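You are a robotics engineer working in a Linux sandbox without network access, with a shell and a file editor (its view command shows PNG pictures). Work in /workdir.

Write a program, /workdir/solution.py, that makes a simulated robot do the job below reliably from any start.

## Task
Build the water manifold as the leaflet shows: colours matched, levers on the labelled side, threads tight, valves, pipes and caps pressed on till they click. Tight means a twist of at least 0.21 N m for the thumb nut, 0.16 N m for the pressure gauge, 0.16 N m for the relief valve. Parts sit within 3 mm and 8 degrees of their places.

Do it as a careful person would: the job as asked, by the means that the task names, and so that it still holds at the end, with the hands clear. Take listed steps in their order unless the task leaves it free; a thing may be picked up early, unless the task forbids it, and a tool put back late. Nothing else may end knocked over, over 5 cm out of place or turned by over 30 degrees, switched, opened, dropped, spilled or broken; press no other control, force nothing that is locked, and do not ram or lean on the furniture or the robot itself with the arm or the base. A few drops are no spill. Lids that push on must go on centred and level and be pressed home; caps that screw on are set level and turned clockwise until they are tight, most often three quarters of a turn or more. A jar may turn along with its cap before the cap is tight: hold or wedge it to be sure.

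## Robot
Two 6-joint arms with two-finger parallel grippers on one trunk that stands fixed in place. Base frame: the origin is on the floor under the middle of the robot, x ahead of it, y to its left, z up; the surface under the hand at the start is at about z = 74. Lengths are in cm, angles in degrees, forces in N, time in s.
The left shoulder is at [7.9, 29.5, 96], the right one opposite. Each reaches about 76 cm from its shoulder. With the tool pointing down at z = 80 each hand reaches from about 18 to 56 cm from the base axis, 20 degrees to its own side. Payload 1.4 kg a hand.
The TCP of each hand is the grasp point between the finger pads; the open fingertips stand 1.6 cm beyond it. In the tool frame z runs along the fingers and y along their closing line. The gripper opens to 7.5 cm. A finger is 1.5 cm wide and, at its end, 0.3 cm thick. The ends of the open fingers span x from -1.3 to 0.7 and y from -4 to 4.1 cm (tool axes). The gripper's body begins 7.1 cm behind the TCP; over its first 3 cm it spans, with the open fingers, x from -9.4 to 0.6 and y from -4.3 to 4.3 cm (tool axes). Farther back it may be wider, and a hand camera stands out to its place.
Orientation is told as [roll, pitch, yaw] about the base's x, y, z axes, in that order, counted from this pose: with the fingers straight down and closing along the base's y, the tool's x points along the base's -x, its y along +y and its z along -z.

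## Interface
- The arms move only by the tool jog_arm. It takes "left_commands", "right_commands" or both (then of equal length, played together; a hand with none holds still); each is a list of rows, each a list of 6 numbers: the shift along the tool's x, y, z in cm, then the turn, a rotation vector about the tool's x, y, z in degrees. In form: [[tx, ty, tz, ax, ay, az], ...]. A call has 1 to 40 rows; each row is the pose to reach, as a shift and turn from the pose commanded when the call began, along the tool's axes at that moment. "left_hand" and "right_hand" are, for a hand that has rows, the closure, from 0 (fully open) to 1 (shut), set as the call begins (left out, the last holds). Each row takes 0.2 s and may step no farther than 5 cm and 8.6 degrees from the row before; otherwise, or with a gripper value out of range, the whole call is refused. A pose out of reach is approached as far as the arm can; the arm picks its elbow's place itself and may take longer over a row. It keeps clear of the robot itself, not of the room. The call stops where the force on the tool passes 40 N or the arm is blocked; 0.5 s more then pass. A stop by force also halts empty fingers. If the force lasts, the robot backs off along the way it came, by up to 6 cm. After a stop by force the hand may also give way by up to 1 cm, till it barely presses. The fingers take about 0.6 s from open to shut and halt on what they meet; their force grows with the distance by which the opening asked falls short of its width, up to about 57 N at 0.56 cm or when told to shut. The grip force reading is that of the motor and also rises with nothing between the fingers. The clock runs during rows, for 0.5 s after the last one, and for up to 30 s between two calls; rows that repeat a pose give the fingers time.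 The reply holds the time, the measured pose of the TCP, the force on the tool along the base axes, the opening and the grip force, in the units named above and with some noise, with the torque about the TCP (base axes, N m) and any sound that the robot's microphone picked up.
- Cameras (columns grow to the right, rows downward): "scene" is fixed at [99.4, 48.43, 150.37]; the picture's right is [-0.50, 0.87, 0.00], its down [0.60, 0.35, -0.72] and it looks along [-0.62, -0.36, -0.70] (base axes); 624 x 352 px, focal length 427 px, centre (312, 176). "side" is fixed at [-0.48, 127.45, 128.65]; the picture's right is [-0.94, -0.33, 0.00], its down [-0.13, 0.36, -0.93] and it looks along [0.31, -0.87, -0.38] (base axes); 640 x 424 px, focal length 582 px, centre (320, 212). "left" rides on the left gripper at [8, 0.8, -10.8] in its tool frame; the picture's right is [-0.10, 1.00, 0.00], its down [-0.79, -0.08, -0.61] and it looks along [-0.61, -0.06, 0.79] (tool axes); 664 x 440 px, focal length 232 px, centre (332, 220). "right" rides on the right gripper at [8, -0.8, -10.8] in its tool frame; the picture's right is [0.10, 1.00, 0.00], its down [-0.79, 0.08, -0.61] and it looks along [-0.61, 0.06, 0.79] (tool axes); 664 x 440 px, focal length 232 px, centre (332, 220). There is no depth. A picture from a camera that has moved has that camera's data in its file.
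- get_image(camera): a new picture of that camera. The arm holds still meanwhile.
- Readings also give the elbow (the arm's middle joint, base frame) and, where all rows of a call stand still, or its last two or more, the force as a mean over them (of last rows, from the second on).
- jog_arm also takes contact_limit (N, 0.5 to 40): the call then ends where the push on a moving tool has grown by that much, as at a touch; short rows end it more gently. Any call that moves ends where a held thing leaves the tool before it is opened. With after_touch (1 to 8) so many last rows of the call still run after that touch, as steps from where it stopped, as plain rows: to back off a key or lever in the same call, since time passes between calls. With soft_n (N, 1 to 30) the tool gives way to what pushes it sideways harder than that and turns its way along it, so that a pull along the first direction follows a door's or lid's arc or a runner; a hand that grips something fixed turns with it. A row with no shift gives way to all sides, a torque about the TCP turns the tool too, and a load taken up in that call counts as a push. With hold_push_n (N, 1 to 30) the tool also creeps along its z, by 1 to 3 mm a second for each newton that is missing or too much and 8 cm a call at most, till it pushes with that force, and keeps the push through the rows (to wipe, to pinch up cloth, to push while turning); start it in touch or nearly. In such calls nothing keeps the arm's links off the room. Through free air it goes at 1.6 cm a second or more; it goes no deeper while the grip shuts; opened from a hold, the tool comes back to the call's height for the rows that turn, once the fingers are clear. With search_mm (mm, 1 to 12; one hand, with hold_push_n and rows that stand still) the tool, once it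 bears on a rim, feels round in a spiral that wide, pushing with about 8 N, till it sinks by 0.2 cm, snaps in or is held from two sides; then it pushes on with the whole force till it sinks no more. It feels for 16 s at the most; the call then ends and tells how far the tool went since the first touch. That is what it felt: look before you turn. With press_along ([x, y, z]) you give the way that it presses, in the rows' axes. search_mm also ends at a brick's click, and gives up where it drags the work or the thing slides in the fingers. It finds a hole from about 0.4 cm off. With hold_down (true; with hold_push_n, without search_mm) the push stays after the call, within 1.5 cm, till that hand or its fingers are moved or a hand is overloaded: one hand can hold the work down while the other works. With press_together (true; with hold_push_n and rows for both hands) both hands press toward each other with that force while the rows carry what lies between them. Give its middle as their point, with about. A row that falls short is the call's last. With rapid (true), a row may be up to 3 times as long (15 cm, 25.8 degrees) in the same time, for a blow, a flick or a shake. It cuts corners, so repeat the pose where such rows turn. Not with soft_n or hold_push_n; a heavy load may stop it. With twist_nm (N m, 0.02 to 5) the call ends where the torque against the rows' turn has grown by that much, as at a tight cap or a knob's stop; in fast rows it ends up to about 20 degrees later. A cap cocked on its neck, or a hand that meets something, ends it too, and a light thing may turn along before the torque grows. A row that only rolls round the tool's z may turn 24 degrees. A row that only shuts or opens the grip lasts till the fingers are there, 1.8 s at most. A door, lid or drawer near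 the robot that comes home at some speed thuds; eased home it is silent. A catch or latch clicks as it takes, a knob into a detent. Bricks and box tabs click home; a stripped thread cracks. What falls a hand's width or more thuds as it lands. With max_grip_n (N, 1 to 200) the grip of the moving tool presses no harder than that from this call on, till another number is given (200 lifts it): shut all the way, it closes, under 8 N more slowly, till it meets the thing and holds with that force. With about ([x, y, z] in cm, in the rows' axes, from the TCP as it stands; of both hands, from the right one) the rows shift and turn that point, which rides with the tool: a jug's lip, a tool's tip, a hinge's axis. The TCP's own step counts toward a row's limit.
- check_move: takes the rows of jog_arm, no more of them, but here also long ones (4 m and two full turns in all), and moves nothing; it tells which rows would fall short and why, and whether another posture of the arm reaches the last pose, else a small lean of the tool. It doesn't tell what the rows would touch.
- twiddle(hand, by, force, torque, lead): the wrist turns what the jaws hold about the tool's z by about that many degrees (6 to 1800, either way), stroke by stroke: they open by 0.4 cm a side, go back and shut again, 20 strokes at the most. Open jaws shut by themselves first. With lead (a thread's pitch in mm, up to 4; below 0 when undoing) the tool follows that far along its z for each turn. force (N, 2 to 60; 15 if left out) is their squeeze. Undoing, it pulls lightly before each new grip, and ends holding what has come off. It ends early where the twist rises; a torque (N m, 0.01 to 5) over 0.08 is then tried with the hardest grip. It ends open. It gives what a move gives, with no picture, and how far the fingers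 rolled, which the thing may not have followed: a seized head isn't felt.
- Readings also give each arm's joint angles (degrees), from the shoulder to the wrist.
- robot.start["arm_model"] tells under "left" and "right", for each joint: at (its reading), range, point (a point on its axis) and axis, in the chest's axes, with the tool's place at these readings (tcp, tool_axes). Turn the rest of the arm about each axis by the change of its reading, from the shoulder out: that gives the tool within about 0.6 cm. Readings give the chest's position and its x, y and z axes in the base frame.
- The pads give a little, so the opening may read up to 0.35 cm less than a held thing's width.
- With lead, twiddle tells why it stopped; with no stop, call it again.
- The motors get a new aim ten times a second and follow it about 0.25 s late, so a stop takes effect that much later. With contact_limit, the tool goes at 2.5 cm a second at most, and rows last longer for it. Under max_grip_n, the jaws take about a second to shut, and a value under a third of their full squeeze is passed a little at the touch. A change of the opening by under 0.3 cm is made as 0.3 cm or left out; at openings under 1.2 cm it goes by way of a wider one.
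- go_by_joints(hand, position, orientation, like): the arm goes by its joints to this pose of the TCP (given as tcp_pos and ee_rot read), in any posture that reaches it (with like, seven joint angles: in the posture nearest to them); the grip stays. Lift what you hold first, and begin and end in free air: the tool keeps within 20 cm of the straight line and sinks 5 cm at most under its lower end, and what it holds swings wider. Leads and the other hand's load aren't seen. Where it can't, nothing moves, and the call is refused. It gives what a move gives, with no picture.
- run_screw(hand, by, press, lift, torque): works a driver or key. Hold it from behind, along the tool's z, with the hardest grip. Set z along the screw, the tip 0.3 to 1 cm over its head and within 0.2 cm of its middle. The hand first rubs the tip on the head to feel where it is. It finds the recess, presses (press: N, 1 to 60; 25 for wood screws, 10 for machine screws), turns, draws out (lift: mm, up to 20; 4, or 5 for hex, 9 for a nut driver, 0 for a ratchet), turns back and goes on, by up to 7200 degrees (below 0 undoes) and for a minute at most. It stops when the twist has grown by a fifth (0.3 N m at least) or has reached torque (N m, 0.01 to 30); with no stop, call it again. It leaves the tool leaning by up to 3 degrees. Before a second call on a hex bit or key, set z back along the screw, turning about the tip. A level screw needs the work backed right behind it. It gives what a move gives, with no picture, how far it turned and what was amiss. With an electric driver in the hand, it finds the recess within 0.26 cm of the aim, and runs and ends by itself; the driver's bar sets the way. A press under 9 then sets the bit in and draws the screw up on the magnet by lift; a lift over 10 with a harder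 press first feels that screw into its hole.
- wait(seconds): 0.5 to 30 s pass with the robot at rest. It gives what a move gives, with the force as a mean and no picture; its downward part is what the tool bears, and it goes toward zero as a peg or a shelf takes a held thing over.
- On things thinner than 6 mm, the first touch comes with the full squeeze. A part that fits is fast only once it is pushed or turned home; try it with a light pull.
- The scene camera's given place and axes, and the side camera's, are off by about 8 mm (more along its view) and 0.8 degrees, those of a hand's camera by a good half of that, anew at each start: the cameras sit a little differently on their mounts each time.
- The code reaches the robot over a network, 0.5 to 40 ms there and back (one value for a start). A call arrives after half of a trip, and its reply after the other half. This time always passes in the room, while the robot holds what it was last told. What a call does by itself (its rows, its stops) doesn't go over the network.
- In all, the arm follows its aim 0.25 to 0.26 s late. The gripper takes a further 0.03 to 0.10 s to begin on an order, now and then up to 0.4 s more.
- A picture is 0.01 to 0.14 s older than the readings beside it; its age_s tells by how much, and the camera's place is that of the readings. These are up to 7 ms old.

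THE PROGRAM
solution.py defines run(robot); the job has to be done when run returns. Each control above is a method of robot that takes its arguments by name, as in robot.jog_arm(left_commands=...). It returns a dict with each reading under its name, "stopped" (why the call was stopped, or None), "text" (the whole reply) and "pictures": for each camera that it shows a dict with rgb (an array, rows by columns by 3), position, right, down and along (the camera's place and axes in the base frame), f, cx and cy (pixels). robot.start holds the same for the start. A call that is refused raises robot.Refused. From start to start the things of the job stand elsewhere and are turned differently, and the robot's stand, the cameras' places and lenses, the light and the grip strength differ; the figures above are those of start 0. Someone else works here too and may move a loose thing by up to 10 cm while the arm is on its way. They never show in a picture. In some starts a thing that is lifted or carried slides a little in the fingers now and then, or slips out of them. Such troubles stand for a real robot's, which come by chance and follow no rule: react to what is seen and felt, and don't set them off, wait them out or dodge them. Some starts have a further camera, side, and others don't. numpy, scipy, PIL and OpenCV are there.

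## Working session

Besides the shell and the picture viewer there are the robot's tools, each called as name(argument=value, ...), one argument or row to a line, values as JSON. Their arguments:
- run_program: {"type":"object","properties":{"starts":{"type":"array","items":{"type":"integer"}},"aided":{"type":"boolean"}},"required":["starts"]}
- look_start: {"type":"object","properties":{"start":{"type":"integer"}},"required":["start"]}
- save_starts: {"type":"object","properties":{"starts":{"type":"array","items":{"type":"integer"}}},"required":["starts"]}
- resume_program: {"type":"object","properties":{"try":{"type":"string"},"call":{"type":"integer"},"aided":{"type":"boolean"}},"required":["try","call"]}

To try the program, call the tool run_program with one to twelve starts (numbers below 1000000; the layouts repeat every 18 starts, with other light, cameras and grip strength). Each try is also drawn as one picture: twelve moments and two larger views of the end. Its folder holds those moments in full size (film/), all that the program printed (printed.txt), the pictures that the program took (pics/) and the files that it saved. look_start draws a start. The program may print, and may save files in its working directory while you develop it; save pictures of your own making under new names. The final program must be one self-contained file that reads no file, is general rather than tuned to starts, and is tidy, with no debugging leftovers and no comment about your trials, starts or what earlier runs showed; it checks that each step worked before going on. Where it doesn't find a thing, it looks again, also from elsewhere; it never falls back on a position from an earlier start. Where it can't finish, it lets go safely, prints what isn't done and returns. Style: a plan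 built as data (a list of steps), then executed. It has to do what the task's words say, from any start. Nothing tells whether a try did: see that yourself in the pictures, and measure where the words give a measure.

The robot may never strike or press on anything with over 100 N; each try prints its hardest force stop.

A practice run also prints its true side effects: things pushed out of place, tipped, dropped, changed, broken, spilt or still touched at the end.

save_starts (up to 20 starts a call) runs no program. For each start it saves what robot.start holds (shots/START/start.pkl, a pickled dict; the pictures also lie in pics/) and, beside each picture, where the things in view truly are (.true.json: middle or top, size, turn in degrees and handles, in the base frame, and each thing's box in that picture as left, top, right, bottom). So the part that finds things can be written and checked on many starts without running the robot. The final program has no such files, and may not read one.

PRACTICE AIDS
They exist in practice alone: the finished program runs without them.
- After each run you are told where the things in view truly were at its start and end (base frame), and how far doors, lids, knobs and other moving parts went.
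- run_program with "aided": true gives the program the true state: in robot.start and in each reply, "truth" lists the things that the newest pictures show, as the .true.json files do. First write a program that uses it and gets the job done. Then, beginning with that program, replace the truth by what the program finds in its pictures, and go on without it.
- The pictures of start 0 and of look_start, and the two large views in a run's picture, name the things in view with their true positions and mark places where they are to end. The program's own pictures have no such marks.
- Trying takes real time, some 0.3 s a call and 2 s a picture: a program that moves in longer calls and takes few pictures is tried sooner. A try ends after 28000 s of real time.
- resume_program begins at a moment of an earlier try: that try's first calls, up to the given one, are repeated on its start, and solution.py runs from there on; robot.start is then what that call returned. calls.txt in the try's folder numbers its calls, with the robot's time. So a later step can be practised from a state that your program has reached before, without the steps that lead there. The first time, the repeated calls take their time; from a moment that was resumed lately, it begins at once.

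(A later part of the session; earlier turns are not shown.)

```bash
cd /workdir && wc src/*.py && ls
```

```text
   126    461   3660 src/10_geometry.py
    69    390   3152 src/20_solids.py
   156   1146   8616 src/25_parts.py
    33    342   2421 src/27_colours.py
   213   1271  10756 src/30_vision.py
   215   1448  11731 src/35_detect.py
   135    918   7408 src/40_arm.py
    94    463   3950 src/45_scene.py
   234   1297  12259 src/50_motion.py
   238   1690  13294 src/60_world.py
   191   1235   9408 src/70_plan.py
   271   1661  13721 src/80_skills.py
   151    742   6650 src/85_joints.py
   232   1087  10257 src/90_job.py
  2358  14151 117283 total
__pycache__
ba.py
ba2.py
build.sh
colours.py
data.py
dev.py
ed.py
em.py
em2.py
geo.py
kin.py
lab.py
lagdata.py
pics
py
rec.py
recal.py
resume.txt
runs
shots
show.py
sol.py
solution.py
src
start0
tmp
zs.py
```

```bash
cd /workdir && cat src/10_geometry.py src/20_solids.py src/25_parts.py
```

```text
"""Builds the water manifold with both arms.

Lengths are in cm, angles in radians unless a name says otherwise, poses are 4 x 4 matrices.
Each arm is calibrated against the mounting plate with its own hand camera; parts are found
and measured by fitting simple solid models to the pictures. The job itself is the list PLAN.
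"""
import copy
import functools
import itertools
import math
from dataclasses import dataclass

import cv2
import numpy as np
from scipy import ndimage
from scipy.optimize import linear_sum_assignment
from scipy.spatial import ConvexHull
from scipy.spatial.transform import Rotation

X, Y, Z = np.eye(3)
DEG = math.pi / 180
TABLE = 74.0
TOOL_DOWN = np.diag([-1.0, 1.0, -1.0])
CROSS = np.cross(np.eye(3)[:, None], np.eye(3)).swapaxes(1, 2)


class Trouble(Exception):
    """A step did not work out."""


# ---------------------------------------------------------------- geometry

def unit(v):
    return v / (np.linalg.norm(v, axis=-1, keepdims=True) + 1e-12)


def size(v):
    return float(np.linalg.norm(v))


def dot(a, b):
    return (a * b).sum(-1)


def turn(rotvec):
    """The rotation matrices of one rotation vector or of an array of them."""
    rotvec = np.asarray(rotvec, float)
    angle = np.linalg.norm(rotvec, axis=-1)[..., None, None]
    skew = np.tensordot(unit(rotvec), CROSS, 1)
    return np.eye(3) + np.sin(angle) * skew + (1 - np.cos(angle)) * skew @ skew


def about(axis, angles):
    return turn(np.asarray(angles, float)[..., None] * axis)


def rotvec_of(rotation):
    return Rotation.from_matrix(rotation).as_rotvec()


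def wrap(angle):
    return (angle + math.pi) % (2 * math.pi) - math.pi


def angle_about(axis, a, b):
    return np.arctan2(dot(axis, np.cross(a, b)), dot(a, b) - dot(a, axis) * dot(b, axis))


def angle_between(a, b):
    return np.arctan2(np.linalg.norm(np.cross(a, b), axis=-1), dot(a, b))


def pose(position=(0, 0, 0), rotation=np.eye(3)):
    result = np.zeros(np.broadcast_shapes(np.shape(position)[:-1], rotation.shape[:-2]) + (4, 4))
    result[..., :3, :3], result[..., :3, 3], result[..., 3, 3] = rotation, position, 1
    return result


def turned(rotation, vector):
    return (rotation[..., :3, :3] @ np.asarray(vector, float)[..., None])[..., 0]


def inverse(frame):
    back = frame[..., :3, :3].swapaxes(-1, -2)
    return pose(-turned(back, frame[..., :3, 3]), back)


def apply(frame, points):
    """Many points through one frame, or one point through many frames."""
    if frame.ndim == 2:
        return np.asarray(points, float) @ frame[:3, :3].T + frame[:3, 3]
    return turned(frame, points) + frame[..., :3, 3]


def swing(rotation, pivot):
    """The rigid motion that turns about a point."""
    return pose(pivot - turned(rotation, pivot), rotation)


def shifted(frame, shift):
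    return pose(shift) @ frame


def nudged(frame, twist):
    """The frame turned about its own origin by twist[:3] and shifted by twist[3:], in outer axes."""
    return pose(frame[:3, 3] + twist[..., 3:], turn(twist[..., :3]) @ frame[:3, :3])


def twist_between(start, end):
    return np.r_[rotvec_of(end[:3, :3] @ start[:3, :3].T), end[:3, 3] - start[:3, 3]]


def heading(frame):
    return math.atan2(frame[1, 0], frame[0, 0])


def tool_pose(position, yaw=0.0, pitch=0.0, roll=0.0):
    """A pose of the tool; with all angles zero the fingers point down and close along y."""
    return pose(position, about(Z, yaw) @ about(Y, pitch) @ about(X, roll) @ TOOL_DOWN)


def combinations(*ranges):
    """Every combination of the ranges' values, as one flat array for each range."""
    return [values.ravel() for values in np.meshgrid(*ranges, indexing="ij")]


# ---------------------------------------------------------------- solid models

COLOURS = 12
WOOD, BRASS, BLACK, RED, GREEN, BLUE, WHITE, GREY, BRIGHT, COPPER, YELLOW, SHINY = range(COLOURS)


class Solid:
    """A convex piece of a thing, in the thing's own axes."""

    def __init__(self, corners, colour):
        hull = ConvexHull(corners)
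        self.corners, self.faces = hull.points[hull.vertices], hull.points[hull.simplices]
        self.planes = np.unique(hull.equations.round(6), axis=0)
        self.centre = self.corners.mean(0)
        self.reach = np.linalg.norm(self.corners - self.centre, axis=1).max()
        self.colour = colour

    def entry(self, origin, rays):
        """How far along each ray it enters the solid; infinite where it misses."""
        slope = rays @ self.planes[:, :3].T
        with np.errstate(divide="ignore", invalid="ignore"):
            meets = -(self.planes[:, :3] @ origin + self.planes[:, 3]) / slope
        near = np.where(slope < 0, meets, -np.inf).max(1)
        far = np.where(slope > 0, meets, np.inf).min(1)
        return np.where((near < far) & (near > 0), near, np.inf)

    def distance(self, points):
        """A lower bound of the distance to the solid, below zero inside."""
        return (points @ self.planes[:, :3].T + self.planes[:, 3]).max(1)

    def skin(self, spacing):
        """Points that cover the surface, the corners first."""
        points = [self.corners]
        for face in self.faces:
            count = int(2 * np.ptp(face, axis=0).max() / spacing) + 1
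            a, b = combinations(range(count + 1), range(count + 1))
            points.append(np.c_[a, b, count - a - b][a + b <= count] @ face / count)
        points = np.vstack(points)
        return points[np.unique(np.floor(points / spacing), axis=0, return_index=True)[1]]


def lathe(colour, *rings, sides=24, phase=0.0, at=None):
    """A solid of revolution about z from (diameter, height) rings; few sides give a prism."""
    angles = phase + np.arange(sides) * 2 * math.pi / sides
    grow = 2 / (1 + math.cos(math.pi / sides)) if sides > 8 else 1.0
    corners = np.vstack([np.c_[np.cos(angles) * grow * d / 2, np.sin(angles) * grow * d / 2, np.full(sides, z)]
                         for d, z in rings])
    return Solid(corners if at is None else apply(at, corners), colour)


def box(colour, xs, ys, zs):
    return Solid([(x, y, z) for x in xs for y in ys for z in zs], colour)


def cast(bodies, origin, rays):
    """Distance and colour of what each ray meets first among (solids, pose) pairs."""
    depth, colour = np.full(len(rays), np.inf), np.full(len(rays), WOOD)
    for solids, frame in bodies:
        start, local = apply(inverse(frame), origin), rays @ frame[:3, :3]
        for solid in solids:
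            towards = solid.centre - start
            near = np.flatnonzero(towards @ towards - (local @ towards) ** 2 < solid.reach ** 2)
            if len(near):
                meets = solid.entry(start, local[near])
                first = meets < depth[near]
                depth[near[first]], colour[near[first]] = meets[first], solid.colour
    return depth, colour


# ---------------------------------------------------------------- the things of the job and the hand

@dataclass
class Grip:
    """A place at which the fingers may take a part: their tips pass it by the depth.

    Turns are directions of the closing line in degrees, and the offset moves the place along it.
    An endwise grip closes along the part's axis; its turns are the directions from which the fingers come.
    """
    height: float
    width: float
    depth: float
    turns: tuple = (0,)
    offset: float = 0.0
    cost: float = 0.0
    lean: int = 110
    endwise: bool = False


@dataclass(eq=False)
class Kind:
    """A sort of part. Its z axis points up once it is fitted, and its origin is the middle of its foot."""
    name: str
    solids: list
    grips: list = ()
    rests: list = ()
    keyed: bool = False

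    def __post_init__(self):
        corners = np.vstack([solid.corners for solid in self.solids])
        self.height = corners[:, 2].max()
        self.middle = Z * self.height / 2
        self.reach = np.linalg.norm(corners - self.middle, axis=1).max()
        self.skin = np.vstack([solid.skin(max(0.6, self.reach / 20)) for solid in self.solids])
        rotations = [about(Y, tilt * DEG) @ about(Z, spin * DEG) for tilt, spin in [(0, 0), *self.rests]]
        self.rests = [pose(-turned(rotation, self.middle) * [1, 1, 0] - Z * (corners @ rotation[2]).min(), rotation)
                      for rotation in rotations]
        self.faces = {}

    def face(self, direction):
        """Points that stand for the part as seen along a direction, with their colours, and points just around it."""
        key = tuple(np.round(direction * 8).astype(int))
        if key not in self.faces:
            along = unit(np.array(key, float))
            axes = np.linalg.svd(along[None])[2][1:]
            cell = min(math.sqrt(ConvexHull(self.skin @ axes.T).volume / 90), 0.6)
            ticks = cell * np.arange(-int(self.reach / cell) - 2, int(self.reach / cell) + 3)
            points = self.middle + np.c_[tuple(combinations(ticks, ticks))] @ axes
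            eye = self.middle - 300 * along
            depth, colour = cast([(self.solids, np.eye(4))], eye, unit(points - eye))
            hit = np.isfinite(depth)
            apart, (rows, columns) = ndimage.distance_transform_edt(~hit.reshape(len(ticks), -1), return_indices=True)
            ring, nearest = (apart.ravel() > 1) & (apart.ravel() <= 2), (rows * len(ticks) + columns).ravel()
            points = eye + unit(points - eye) * depth[nearest, None]
            inner, ring = hit & (colour != SHINY), np.flatnonzero(ring & (colour[nearest] != SHINY))[::2]
            points[inner] -= 0.08 * unit((points[inner] - self.middle) @ axes.T @ axes)
            self.faces[key] = (np.vstack([points[inner], points[ring]]), np.r_[colour[inner], colour[nearest[ring]]],
                               inner.sum(), inner.sum() * cell ** 2)
        return self.faces[key]


PLATE_LENGTH, PLATE_WIDTH, PLATE_TOP, STUD_TOP, STUD_SPAN = 33.5, 8.86, 0.8, 5.5, 15.21
TAB, BAR_TOP, PORT_TOP, STUB_TOP, STUB_SPAN = 0.42, 2.8, 4.3, 4.0, 11.28
PORTS = np.array([1.5, 0.5, -0.5, -1.5]) * 4.505
LABELLED = {"blue": BLUE, "red": RED, "white": WHITE, "green": GREEN}

PLATE = [box(GREY, (-PLATE_WIDTH / 2, PLATE_WIDTH / 2), (-PLATE_LENGTH / 2, PLATE_LENGTH / 2),
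             (PLATE_TOP - 0.1, PLATE_TOP))]
STUDS = [lathe(SHINY, (0.78, PLATE_TOP), (0.78, STUD_TOP), sides=12, at=pose(Y * y)) for y in (STUD_SPAN, -STUD_SPAN)]
INLET = pose((0, 11.3, 1.3), about(Y, -90 * DEG))

BAR = Kind("manifold bar", [
    box(SHINY, (-1.24, 1.24), (-12.85, 12.85), (0, BAR_TOP - 0.05)),
    box(BRIGHT, (-1.25, 1.25), (-12.86, 12.86), (BAR_TOP - 0.05, BAR_TOP)),
    box(SHINY, (-1.24, 1.24), (-16.59, 16.59), (0, TAB - 0.03)),
    *[box(BRIGHT, (-1.25, 1.25), (12.86 * k, 16.6 * k), (TAB - 0.03, TAB)) for k in (1, -1)],
    lathe(BRASS, (2.15, 1.25), (2.15, 2.1), sides=6, phase=30 * DEG, at=INLET),
    lathe(BRASS, (1.72, 2.1), (1.72, 3.68), (1.52, 3.78), at=INLET),
    *[lathe(BRASS, (1.08, BAR_TOP), (1.08, STUB_TOP - 0.08), (0.92, STUB_TOP), at=pose(Y * y))
      for y in (STUB_SPAN, -STUB_SPAN)],
    *[lathe(COPPER, (1.47, BAR_TOP), (1.47, PORT_TOP - 0.08), (1.31, PORT_TOP), at=pose(Y * y)) for y in PORTS]],
    [Grip(3.7, 5.97, 0.65, (0, 180), lean=30)], keyed=True)
SPACER = Kind("spacer sleeve", [lathe(BLACK, (2.17, 0), (2.17, 2.2))], [Grip(1.3, 2.17, 0.7)], [(90, 0)])
NUT = Kind("thumb nut", [lathe(BRASS, (2.76, 0.58), (2.76, 1.6), sides=12), lathe(BRASS, (1.6, 0), (1.6, 0.58))],
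           [Grip(1.1, 2.72, 0.55, lean=40)], [(180, 0)])
GAUGE = Kind("pressure gauge", [
    lathe(BLACK, (4.25, 2.4), (4.55, 2.55), (4.55, 4.1), (4.35, 4.4), sides=32),
    lathe(BRIGHT, (4.07, 4.3), (4.07, 4.42), sides=32),
    lathe(BRASS, (2.08, 0), (2.08, 2.4), sides=6)], [Grip(3.4, 4.55, 0.9)], [(180, 0), (60, 0)])
RELIEF = Kind("relief valve", [
    lathe(BRASS, (2.08, 0), (2.08, 1.5), sides=6),
    lathe(BRASS, (2.19, 1.5), (2.19, 3.8)),
    lathe(YELLOW, (2.75, 3.8), (2.75, 5.28), (2.16, 5.58))],
    [Grip(4.5, 2.75, 0.8), Grip(2.79, 5.58, 0.55, cost=2.0, endwise=True)], [(83.6, 0)])
CAP = Kind("test cap", [lathe(BLACK, (2.66, 0), (2.66, 1.84), (2.0, 2.2))], [Grip(1.1, 2.66, 0.65)],
           [(90, 0), (180, 0)])
VALVES = {name: Kind(f"{name} lever valve", [
    lathe(BRASS, (2.34, 0), (2.34, 5.0)),
    box(colour, (-2.25, -1.65), (-0.57, 0.57), (1.39, 4.5))],
    [Grip(3.8, 2.34, 0.9, (0, 180)), Grip(3.6, 3.42, 0.8, (90, 270), -0.54, 0.3),
     Grip(3.2, 3.49, 0.7, (74, 106, 254, 286), -0.57, 0.6),
     Grip(2.5, 5.0, 0.55, range(4, 360, 10), cost=1.5, endwise=True)], [(90, 74), (90, -74)], keyed=True)
    for name, colour in LABELLED.items()}
PIPES = {name: Kind(f"{name} pipe", [
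    lathe(colour, (1.55, 0), (1.55, 5.0)),
    lathe(BRASS, (2.26, 5.0), (2.26, 5.55), sides=6),
    lathe(BRASS, (1.8, 5.55), (1.8, 6.8), (1.6, 6.9))],
    [Grip(6.2, 1.8, 0.5), Grip(3.6, 1.55, 0.45, cost=0.3), Grip(3.45, 6.9, 0.45, cost=2.5, endwise=True)], [(88, 30)])
    for name, colour in LABELLED.items()}
STOCK = {BAR: 1, SPACER: 2, NUT: 2, GAUGE: 1, RELIEF: 1, CAP: 4,
         **{kind: 1 for kind in [*VALVES.values(), *PIPES.values()]}}

TRAY_LENGTH, TRAY_WIDTH, TRAY_FLOOR, TRAY_RIM = 28.0, 25.0, 0.4, 1.25
TRAY = [box(WOOD, (-14, 14), (-12.5, 12.5), (0, TRAY_FLOOR)),
        *[box(WOOD, (13.6 * k, 14 * k), (-12.5, 12.5), (0, TRAY_RIM)) for k in (1, -1)],
        *[box(WOOD, (-14, 14), (12.1 * k, 12.5 * k), (0, TRAY_RIM)) for k in (1, -1)]]
PEG_ROWS = {1: [(8.0, 2.83, 1.25), (8.0, 8.5, 1.25), (-0.9, 6.0, 0.7), (-8.5, 6.0, 0.7)],
            -1: [(8.5, 2.8, 1.0), (8.5, 8.4, 1.0), (-8.0, 5.1, 1.0)]}
PEGS = {side: [lathe(WOOD, (width, 0), (width, TRAY_RIM), sides=10, at=pose((x, y * k, 0)))
               for x, y, width in rows for k in (1, -1)] for side, rows in PEG_ROWS.items()}
TRUNK = [box(BLACK, (-8, 16.3), (-42.5, 42.5), (78, 85.9)), box(BLACK, (-8, 1), (-4, 4), (85, 150)),
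         *[lathe(BLACK, (11, 85), (11, 102), sides=10, at=pose((6, y, 0))) for y in (30, -30)]]
LEAFLET_WIDTH, LEAFLET_SLOPE = 42.6, 0.45
UNSEEN = [box(WOOD, (0, 90), (-80, 80), (TABLE, TABLE + 7))]

OPEN, FINGERTIP, PAD_MIDDLE = 7.5, 1.62, -0.25
FINGER_CUTS = [(FINGERTIP, -0.56, 0.25, 0.25), (-1.12, -2.98, 0.75, 0.4), (-3.8, -6.0, 1.85, 0.8),
               (-5.2, -9.4, 2.5, 1.2), (-6.4, -9.4, 3.0, 1.5)]
FINGER = [Solid([corner for z, back, front_y, back_y in cuts
                 for corner in [(0.55, 0, z), (0.55, front_y, z), (back, 0, z), (back, back_y, z)]], BLACK)
          for cuts in zip(FINGER_CUTS, FINGER_CUTS[1:])]
PALM = [box(BLACK, (-9.4, 0.7), (-4.8, 4.8), (-9.0, -6.4))]
MIRROR = np.diag([1.0, -1.0, 1.0, 1.0])


def hand_bodies(width):
    """The fingers and the gripper's body in the tool's axes."""
    return [(FINGER, pose(Y * width / 2)), (FINGER, MIRROR @ pose(Y * width / 2)), (PALM, np.eye(4))]


def balls(points, radius):
    return np.c_[points, np.full(len(points), radius)]


FINGER_BALLS = np.vstack([balls(solid.skin(spacing), radius) for solid, spacing, radius
                          in zip(FINGER, (0.5, 0.8, 1.2, 1.2), (0.0, 0.15, 0.3, 0.3))])
BODY_BALLS = np.vstack([balls(PALM[0].skin(1.6), 0.5), balls([(-4.4, 0, z) for z in (-11, -14, -17)], 3.8),
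                        balls([(x, 0, -11.7) for x in (0, 2, 4, 6)], 1.5), balls([(8.7, 0, -11.6)], 2.7)])


def hand_balls(width):
    """Balls that cover the hand, as rows of place and radius in the tool's axes."""
    finger = FINGER_BALLS + [0, width / 2, 0, 0]
    return np.vstack([finger, finger * [1, -1, 1, 1], BODY_BALLS])
```

```bash
cd /workdir && cat src/40_arm.py src/45_scene.py src/50_motion.py
```

```text
# ---------------------------------------------------------------- arm geometry and calibration

class Chain:
    """Forward and inverse kinematics of one arm as its motors tell them."""

    JOINTS = [0, 1, 3, 4, 5, 6]
    STIFFNESS = np.array([80, 80, 80, 10, 10, 10])
    MASSES = np.array([[0, 0, 0, 0, 0, 0, 0], [0, 0.7, 0.7, 0, 0, 0, 0], [0, 0, 0.5, 0.5, 0, 0, 0],
                       [0, 0, 0, 0, 0.45, 0, 0], [0, 0, 0, 0, 0, 0.4, 0], [0, 0, 0, 0, 0, 0.35, 0.35]])
    SHARES = np.cumsum(MASSES[::-1], 0)[::-1]

    def __init__(self, model, chest):
        def of(key):
            return np.array(model[key], float)[self.JOINTS]
        self.rest, self.limits = of("at") * DEG, of("range") * DEG
        self.points, self.axes = of("point") + chest, unit(of("axis"))
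        self.tool = pose(np.array(model["tcp"]) + chest, turn(rotvec_of(np.array(model["tool_axes"]).T)))
        self.wrist = self.points[4] + self.axes[4] * (self.axes[4] @ (self.points[5] - self.points[4]))
        self.wrist_in_tool = apply(inverse(self.tool), self.wrist)

    def forward(self, joints):
        """The tool's pose, and each joint's axis and a point on it."""
        motions = swing(about(self.axes, joints - self.rest), self.points)
        for k in range(1, 6):
            motions[..., k, :, :] = motions[..., k - 1, :, :] @ motions[..., k, :, :]
        return motions[..., 5, :, :] @ self.tool, turned(motions, self.axes), apply(motions, self.points)

    def weight_torques(self, tool, axes, points):
        moments = self.SHARES @ np.concatenate([points, tool[..., None, :3, 3]], -2)
        levers = moments - self.SHARES.sum(1)[:, None] * points
        return 0.0981 * (axes[..., 1] * levers[..., 0] - axes[..., 0] * levers[..., 1])

    def backward(self, tool):
        """Joint angles for a pose, elbow up; NaN where the arm is too short."""
        axes, points = self.axes, self.points
        pitch = axes[1]
        base = angle_about(axes[0], self.wrist - points[0], apply(tool, self.wrist_in_tool) - points[0])
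        flat = swing(about(axes[0], -base), points[0]) @ tool
        change = flat[..., :3, :3] @ self.tool[:3, :3].T
        roll_axis = change @ axes[5]
        side_axis = np.cross(pitch, roll_axis) * np.sign(np.cross(pitch, axes[5]) @ axes[4])
        bend = angle_about(pitch, axes[4], side_axis)
        bent = about(pitch, bend)
        span = apply(flat, self.wrist_in_tool) + bent @ (points[3] - self.wrist) - points[1]
        upper, lower = points[2] - points[1], points[3] - points[2]
        cosine = (dot(span, span) - upper @ upper - lower @ lower) / (2 * size(upper) * size(lower))
        elbow = np.arccos(np.where(abs(cosine) < 1, cosine, np.nan)) - angle_about(pitch, upper, lower)
        shoulder = angle_about(pitch, upper + about(pitch, elbow) @ lower, span)
        side = angle_about(bent @ axes[4], bent @ axes[5], roll_axis)
        roll = angle_about(roll_axis, bent @ axes[4], change @ axes[4])
        return wrap(self.rest + np.stack([base, shoulder, elbow, bend - shoulder - elbow, side, roll], -1))

    def margin(self, joints):
        """How far the joints stay from their limits, with 3 degrees for each cm of reach that is left."""
        upper, lower = self.points[2] - self.points[1], self.points[3] - self.points[2]
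        span = upper + about(self.axes[1], joints[..., 2] - self.rest[2]) @ lower
        spare = (size(upper) + size(lower) - np.linalg.norm(span, axis=-1)) * 3 * DEG
        limits = np.minimum(joints - self.limits[:, 0], self.limits[:, 1] - joints).min(-1)
        return np.nan_to_num(np.minimum(limits, spare), nan=-1.0)


class Calibration:
    """Where the hand camera truly is, given what the motors tell.

    The unknowns are the pose of the arm's foot, the joints' zero errors, their sag under weight and the
    camera's pose on the last link. They are fitted to the views of the mounting plate.
    """

    PRIOR = np.r_[0, -0.9 * DEG, 0, 0, 0, 0, np.zeros(4), np.array([0.05, 0.08, 0.45, 1.0]) * DEG, np.zeros(6)]
    SPREAD = np.r_[np.array([0.3, 0.4, 8.0]) * DEG, 6.0, 6.0, 0.5, np.array([0.9, 0.9, 2.5, 2.5]) * DEG,
                   np.array([0.04, 0.08, 0.2, 0.4]) * DEG, np.array([0.6, 0.6, 4.0]) * DEG, 0.6, 0.6, 0.6]
    JITTER = np.array([0.09, 0.03, 0.03, 0.04, 0.04, 0.04]) * DEG
    PLAY = 0.11 * DEG

    def __init__(self, chain):
        self.chain, self.values, self.views = chain, self.PRIOR.copy(), []
        self.covariance = np.diag(self.SPREAD ** 2)

    @property
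    def foot(self):
        """The rigid motion from the told pose of the arm's foot to the true one."""
        return pose(self.values[3:6]) @ swing(turn(self.values[:3]), self.chain.points[0])

    @property
    def give(self):
        """How far each joint bends for a N m without its motor telling."""
        return np.r_[0, self.values[10:14], 0]

    def arm_error(self, joints, slack=0.0):
        """The rigid motion from the told pose of the last link to the true one."""
        values = self.values
        told, axes, points = self.chain.forward(joints)
        bent = joints + np.r_[slack, values[6:10], 0] + self.give * self.chain.weight_torques(told, axes, points)
        return self.foot @ self.chain.forward(bent)[0] @ inverse(told)

    def mount_error(self, told_lens):
        """The camera's true pose in the told axes of the tool."""
        return nudged(told_lens, self.values[14:])

    def camera(self, joints, slack, told_tool, told_lens):
        return self.arm_error(joints, slack) @ told_tool @ self.mount_error(told_lens)

    def sensitivity(self, joints, camera):
        """The camera's twist for each unknown, and the covariance that the joints' play adds."""
        tool, axes, points = self.chain.forward(joints)
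        at, none = camera[:3, 3], np.zeros((3, 3))
        by_joint = np.c_[axes, np.cross(axes, at - points)]
        weights = self.chain.weight_torques(tool, axes, points)[1:5, None]
        rows = np.vstack([np.c_[np.eye(3), np.cross(np.eye(3), at - points[0])], np.c_[none, np.eye(3)],
                          by_joint[1:5], by_joint[1:5] * weights,
                          np.c_[tool[:3, :3].T, none], np.c_[none, tool[:3, :3].T]])
        play = by_joint.T @ np.diag(self.JITTER ** 2) @ by_joint
        return rows.T, play + np.diag([0.03 * DEG] * 3 + [0.02] * 3) ** 2

    def uncertainty(self, joints, camera):
        slopes, play = self.sensitivity(joints, camera)
        return slopes @ self.covariance @ slopes.T + play

    def learn(self, told, camera, information):
        """Adds a measured camera pose and fits the unknowns anew."""
        slopes, play = self.sensitivity(told[0], camera)
        weight = np.linalg.inv(np.linalg.inv(information + 1e-3 * np.eye(6)) + play)
        self.views.append((told, camera, slopes, weight))
        for _ in range(3):
            normal = np.diag(self.SPREAD ** -2.0)
            pull = normal @ (self.PRIOR - self.values)
            for view, seen, slopes, weight in self.views:
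                miss = twist_between(self.camera(*view), seen)
                trust = 1.0 if seen is camera and _ == 0 else 1 / (1 + miss @ weight @ miss / 40)
                normal = normal + trust * slopes.T @ weight @ slopes
                pull = pull + trust * slopes.T @ weight @ miss
            self.covariance = np.linalg.inv(normal)
            self.values = self.values + self.covariance @ pull


# ---------------------------------------------------------------- what stands on the table

@dataclass(eq=False)
class Part:
    kind: Kind
    frame: np.ndarray
    mounted: bool = False

    @property
    def centre(self):
        return apply(self.frame, self.kind.middle)

    @property
    def body(self):
        return self.kind.solids, self.frame


class Obstacles:
    """The table and some (solids, pose) pairs, ready for tests of clearance."""

    def __init__(self, bodies):
        self.planes, self.boxes = [], []
        for solids, frame in bodies:
            for solid in solids:
                corners = apply(frame, solid.corners)
                self.planes.append(solid.planes @ inverse(frame))
                self.boxes.append([corners.min(0), corners.max(0)])
        self.boxes = np.array(self.boxes).reshape(-1, 2, 3)

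    def gap(self, spheres, enough=1.5):
        """The least distance from some balls to any obstacle, up to what is enough."""
        centres, radii = spheres[:, :3], spheres[:, 3]
        least = min(enough, (centres[:, 2] - radii).min() - TABLE)
        low, high = centres - (radii + enough)[:, None], centres + (radii + enough)[:, None]
        for k in np.flatnonzero((self.boxes[:, 0] < high.max(0)).all(1) & (self.boxes[:, 1] > low.min(0)).all(1)):
            near = np.flatnonzero(low[:, 2] < self.boxes[k, 1, 2])
            near = near[(low[near] < self.boxes[k, 1]).all(1) & (high[near] > self.boxes[k, 0]).all(1)]
            if len(near):
                planes = self.planes[k]
                least = min(least, ((centres[near] @ planes[:, :3].T + planes[:, 3]).max(1) - radii[near]).min())
        return least


def placed(frames, spheres):
    """Balls given in a frame's axes, for one frame or for many."""
    frames = frames.reshape(-1, 4, 4)
    centres = spheres[:, :3] @ frames[:, :3, :3].swapaxes(1, 2) + frames[:, None, :3, 3]
    return np.c_[centres.reshape(-1, 3), np.tile(spheres[:, 3], len(frames))]


class Scene:
    """All that is known to stand on the table."""

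    def __init__(self):
        self.plate, self.trunk, self.leaflet, self.trays, self.parts = None, np.eye(4), [], {}, []
        self.surveyed = False

    def missing(self):
        """How many parts of each kind are not known to be anywhere."""
        counts = {kind: count - sum(part.kind is kind for part in self.parts) for kind, count in STOCK.items()}
        return {kind: count for kind, count in counts.items() if count > 0}

    def forget(self, part):
        self.parts = [other for other in self.parts if other is not part]

    def move_plate(self, frame):
        for part in self.parts:
            if part.mounted:
                part.frame = frame @ inverse(self.plate) @ part.frame
        self.plate = frame

    def fixtures(self):
        found = [] if self.plate is None else [(PLATE + STUDS, self.plate)]
        return found + self.leaflet + [(TRAY + PEGS[side], frame) for side, frame in self.trays.items()]

    def bodies(self, *skip):
        return [part.body for part in self.parts if part not in skip]

    def obstacles(self, *skip, wary=False):
        """What may be in the way. A wary move also keeps over all that could stand unseen on the table."""
        unseen = [(UNSEEN, np.eye(4))] if wary or not self.surveyed else []
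        return Obstacles([(TRUNK, self.trunk), *unseen, *self.fixtures(), *self.bodies(*skip)])

    def floor(self, places):
        """The height of what a loose thing would stand on."""
        height = np.full(places.shape[:-1], TABLE)
        stands = [(self.plate, PLATE_WIDTH, PLATE_LENGTH, PLATE_TOP),
                  *[(frame, TRAY_LENGTH, TRAY_WIDTH, TRAY_FLOOR) for frame in self.trays.values()]]
        for frame, length, width, top in stands:
            local = (places[..., :2] - frame[:2, 3]) @ frame[:2, :2]
            height[(abs(local) < [length / 2, width / 2]).all(-1)] = TABLE + top
        return height


# ---------------------------------------------------------------- moving and looking with one arm

CLEAR = 1.3


class Arm:
    """One arm with its hand camera. Poses are true ones unless they are called told."""

    def __init__(self, robot, side, scene):
        self.robot, self.side, self.sign, self.scene = robot, side, 1 if side == "left" else -1, scene
        self.chain = Chain(robot.start["arm_model"][side], np.array(robot.start["chest position"]))
        self.calibration = Calibration(self.chain)
        self.joints, self.slack, self.held, self.hold, self.held_width = None, 0.0, None, np.eye(4), 0.0
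        self.take(robot.wait(seconds=1))
        self.command = self.told
        picture = robot.get_image(camera=side)["pictures"][side]
        self.told_lens = inverse(self.told) @ self.told_camera(picture)
        self.lens = self.told_lens
        self.palette = None

    @staticmethod
    def told_camera(picture):
        axes = np.c_[picture["right"], picture["down"], picture["along"]]
        return pose(picture["position"], turn(rotvec_of(axes)))

    def take(self, reply):
        def reading(name):
            return np.array(reply[f"{self.side}_{name}"], float)
        rotation = Rotation.from_euler("xyz", reading("ee_rot"), degrees=True).as_matrix()
        self.told = pose(reading("tcp_pos"), rotation @ TOOL_DOWN)
        joints, rough = self.chain.backward(self.told), reading("joint angles")[Chain.JOINTS] * DEG
        if not abs(joints - rough).max() < DEG:
            joints = rough
        if self.joints is not None:
            self.slack = float(np.clip(self.slack - joints[0] + self.joints[0], -Calibration.PLAY, Calibration.PLAY))
        self.joints, self.width, self.moment = joints, float(reading("width")), reading("moment")
        log_force(self, reading("ft_force"), reply)
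        return reply

    @property
    def tool(self):
        return self.calibration.camera(self.joints, self.slack, self.told, self.told_lens) @ inverse(self.lens)

    @property
    def load(self):
        """The pose of the held part."""
        return self.tool @ self.hold

    @property
    def lead(self):
        """How far the command lies below the tool; the soft arm pushes the harder the more that is."""
        return self.told[2, 3] - self.command[2, 3]

    @property
    def link_to_tool(self):
        return self.calibration.mount_error(self.told_lens) @ inverse(self.lens)

    def tool_at(self, joints):
        return self.calibration.arm_error(joints) @ self.chain.forward(joints)[0] @ self.link_to_tool

    def solve(self, tool):
        """The joints that put the tool at a true pose, or at each of many; NaN where it is out of reach."""
        link = tool @ inverse(self.link_to_tool)
        joints = self.chain.backward(inverse(self.calibration.arm_error(self.joints)) @ link)
        for _ in range(3):
            joints = self.chain.backward(inverse(self.calibration.arm_error(joints)) @ link)
        return joints

    def margin(self, tool):
        return self.chain.margin(self.solve(tool))

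    def reach(self, tool):
        joints = self.solve(tool)
        if self.chain.margin(joints) < 0:
            raise Trouble(f"the {self.side} arm cannot reach {tool[:3, 3].round(1)}")
        return joints

    def balls_at(self, joints, width):
        """Balls that cover the hand, the wrist and the forearm."""
        points = self.chain.forward(joints)[2].reshape(-1, 6, 3)
        limb = np.vstack([points[:, 4], *[points[:, 3] * (1 - s) + points[:, 2] * s for s in (0, 0.25, 0.5)]])
        return np.vstack([placed(self.tool_at(joints), hand_balls(width)), balls(limb, 5.5)])

    def gap_at(self, joints, obstacles, width=None):
        spheres = self.balls_at(joints, self.width if width is None else width)
        if self.held:
            spheres = np.vstack([spheres, placed(self.tool_at(joints) @ self.hold, balls(self.held.kind.skin, 0))])
        return obstacles.gap(spheres)

    def play(self, poses, width=None, **options):
        """Runs through told poses, one a row. Gives the last reply."""
        for first in range(0, len(poses), 40):
            batch = poses[first:first + 40]
            steps = [inverse(self.command) @ told for told in batch]
            rows = [[*map(float, step[:3, 3]), *map(float, rotvec_of(step[:3, :3]) / DEG)] for step in steps]
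            if width is not None:
                options[f"{self.side}_hand"] = float(np.clip(1 - width / OPEN, 0, 1))
            try:
                reply = self.take(self.robot.jog_arm(**{f"{self.side}_commands": rows}, **options))
            except self.robot.Refused as refusal:
                raise Trouble(f"a move of the {self.side} arm was refused: {refusal}") from None
            self.command = pose(batch[-1][:3, 3], turn(rotvec_of(batch[-1][:3, :3])))
            if "out of reach" in reply["text"] and not reply["stopped"]:
                reply["stopped"] = "a row fell short"
            if reply["stopped"]:
                self.command = self.told
                break
        return reply

    def sweep(self, start, goal, stride, twist):
        """Joint angles from one posture to another, in steps no longer than these."""
        count = int(abs(goal - start).max() / twist) + 1
        while True:
            joints = np.linspace(start, goal, count + 1)
            tools = self.chain.forward(joints)[0]
            turns = np.linalg.norm(rotvec_of(tools[1:, :3, :3] @ tools[:-1, :3, :3].swapaxes(1, 2)), axis=1)
            worst = max(turns.max() / twist, np.linalg.norm(np.diff(tools[:, :3, 3], axis=0), axis=1).max() / stride)
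            if worst <= 1:
                return joints[1:]
            count = int(count * worst) + 1

    def route(self, goal, width):
        """Postures that lead to a posture through free air, high over the table where that can be done."""
        known, wary, start = self.scene.obstacles(self.held), self.scene.obstacles(self.held, wary=True), self.joints
        need = min(CLEAR, self.gap_at(start, known, width) - 0.1, self.gap_at(goal, known, width) - 0.1)

        def free(a, b, obstacles=known):
            return self.gap_at(self.sweep(a, b, 1.5, 6 * DEG), obstacles, width) >= need

        def escapes(end):
            tool = self.tool_at(end)
            inwards = unit((self.chain.points[0] - tool[:3, 3]) * [1, 1, 0])
            lifts = [Z * up + inwards * back for up in (3, 6, 9, 13, 18) for back in (0, 3, 8)]
            raised = [joints for joints in self.solve(shifted(tool, lifts)) if self.chain.margin(joints) > 0]
            return [end] + [joints for joints in raised if free(end, joints)]

        if free(start, goal, known if size((self.tool_at(goal) - self.tool)[:2, 3]) < 5 else wary):
            return [goal]
        ends, high = [escapes(start), escapes(goal)], np.array([0, 105, 60, 90]) * DEG
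        for obstacles in (wary, known):
            clear = [[joints for joints in each if self.gap_at(joints, obstacles, width) >= need] for each in ends]
            pairs = sorted(itertools.product(*clear), key=lambda pair: size(pair[0] - start) + size(pair[1] - goal))
            ways = pairs[::1 + len(pairs) // 20] + [[a, np.r_[a[0], high, a[5]], np.r_[b[0], high, b[5]], b]
                                                    for a, b in pairs[::-1 - len(pairs) // 8]]
            for way in ways:
                if all(free(a, b, obstacles) for a, b in zip(way, way[1:])):
                    return [*way, goal]
        raise Trouble(f"the {self.side} arm finds no free way")

    def travel(self, tool, width=None):
        """Goes to a pose through free air."""
        if not abs(self.chain.backward(self.command) - self.joints).max() < 10 * DEG:
            self.play(self.path(self.told, 2.0))
        way = [self.chain.backward(self.command)]
        way += self.route(self.reach(tool), self.width if width is None else max(width, self.width))
        joints = np.vstack([[*self.sweep(a, b, 3.0, 7.5 * DEG), b] for a, b in zip(way, way[1:]) if size(a - b) > 0])
        self.check(self.play(self.chain.forward(joints)[0], width))

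    def path(self, goal, step):
        twist = twist_between(self.command, goal)
        count = int(max(size(twist[3:]) / step, size(twist[:3]) / (6 * DEG))) + 1
        return nudged(self.command, twist * np.linspace(0, 1, count + 1)[1:, None])

    def line(self, tool, step=2.0, width=None, **options):
        """Goes straight to a pose."""
        return self.play(self.path(self.chain.forward(self.reach(tool))[0], step), width, **options)

    def shift(self, by, step=2.0, width=None, **options):
        return self.play(self.path(shifted(self.command, by), step), width, **options)

    @property
    def emptied(self):
        """Whether the part that should be held is gone from between the fingers."""
        return self.held is not None and self.width < 0.6 * self.held_width

    def check(self, reply):
        if self.emptied:
            raise Trouble(f"the {self.held.kind.name} slipped out of the {self.side} hand")
        if reply["stopped"]:
            raise Trouble(f"the {self.side} arm was stopped: {reply['stopped']}")

    def settle(self, tool, within=0.06, height=0.15, rounds=14):
        """Nudges the soft arm till it rests at a pose."""
        for _ in range(rounds):
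            miss = twist_between(self.tool, tool)
            if size(miss[3:5]) < within and abs(miss[5]) < height and size(miss[:3]) < 0.8 * DEG:
                return True
            miss[3:] *= min(1.0, 1.0 / (size(miss[3:]) + 1e-9))
            miss[:3] *= min(0.6, 3 * DEG / (size(miss[:3]) + 1e-9))
            self.check(self.play([nudged(self.command, 0.8 * miss)]))
        return False

    def look(self):
        self.take(self.robot.wait(seconds=0.5))
        picture = self.robot.get_image(camera=self.side)["pictures"][self.side]
        told = (self.joints, self.slack, self.told_camera(picture) @ inverse(self.told_lens), self.told_lens)
        hand = [(solids, inverse(self.lens) @ frame) for solids, frame in hand_bodies(self.width)]
        camera = self.calibration.camera(*told)
        if self.palette is None:
            self.palette = Palette(wood_colour([Shot(picture, camera, None, hand)]))
        return Shot(picture, camera, self.palette, hand, told)

    def torques(self, force, point):
        """The joints' torques, in N m, with which the hand exerts a force at a point."""
        _, axes, points = self.chain.forward(self.joints)
        return np.cross(axes, apply(inverse(self.calibration.foot), point) - points) @ force / 100

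    def aimed(self, target, distance, yaw, pitch, roll=0.0, drop=-25 * DEG):
        """Tool poses from which the camera shows a point some angle below the picture's middle."""
        cameras = tool_pose((0, 0, 0), yaw, pitch, roll) @ self.lens
        rays = turned(cameras, [0, math.sin(drop), math.cos(drop)])
        cameras[..., :3, 3] = target - rays * np.asarray(distance)[..., None]
        return cameras @ inverse(self.lens), rays

    def first_free(self, tools, costs):
        """The cheapest of some poses that is in reach and clear of everything."""
        joints, obstacles = self.solve(tools), self.scene.obstacles(self.held)
        order = np.argsort(costs + 0.1 * np.linalg.norm(joints - self.joints, axis=1))
        for k in order[self.chain.margin(joints)[order] > 4 * DEG][:600]:
            if self.gap_at(joints[k], obstacles) >= 1.5:
                return tools[k]
        raise Trouble(f"the {self.side} arm finds no place to look from")

    def look_at(self, target, distance, along=-Z):
        """Takes a picture of a point from about this far and in about this direction."""
        yaw, pitch, roll, far = combinations(np.arange(-135, 136, 15) * DEG, np.arange(-45, 21, 10) * DEG,
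                                             np.arange(-30, 31, 15) * DEG, distance * np.array([0.85, 1, 1.2, 1.5]))
        tools, rays = self.aimed(target, far, yaw, pitch, roll)
        hidden = np.isfinite(cast([(TRUNK, self.scene.trunk)], target + 2 * Z, -rays)[0])
        costs = angle_between(rays, along) + abs(far / distance - 1) + 0.3 * abs(roll) + 5 * hidden
        self.travel(self.first_free(tools, costs))
        return self.look()
```

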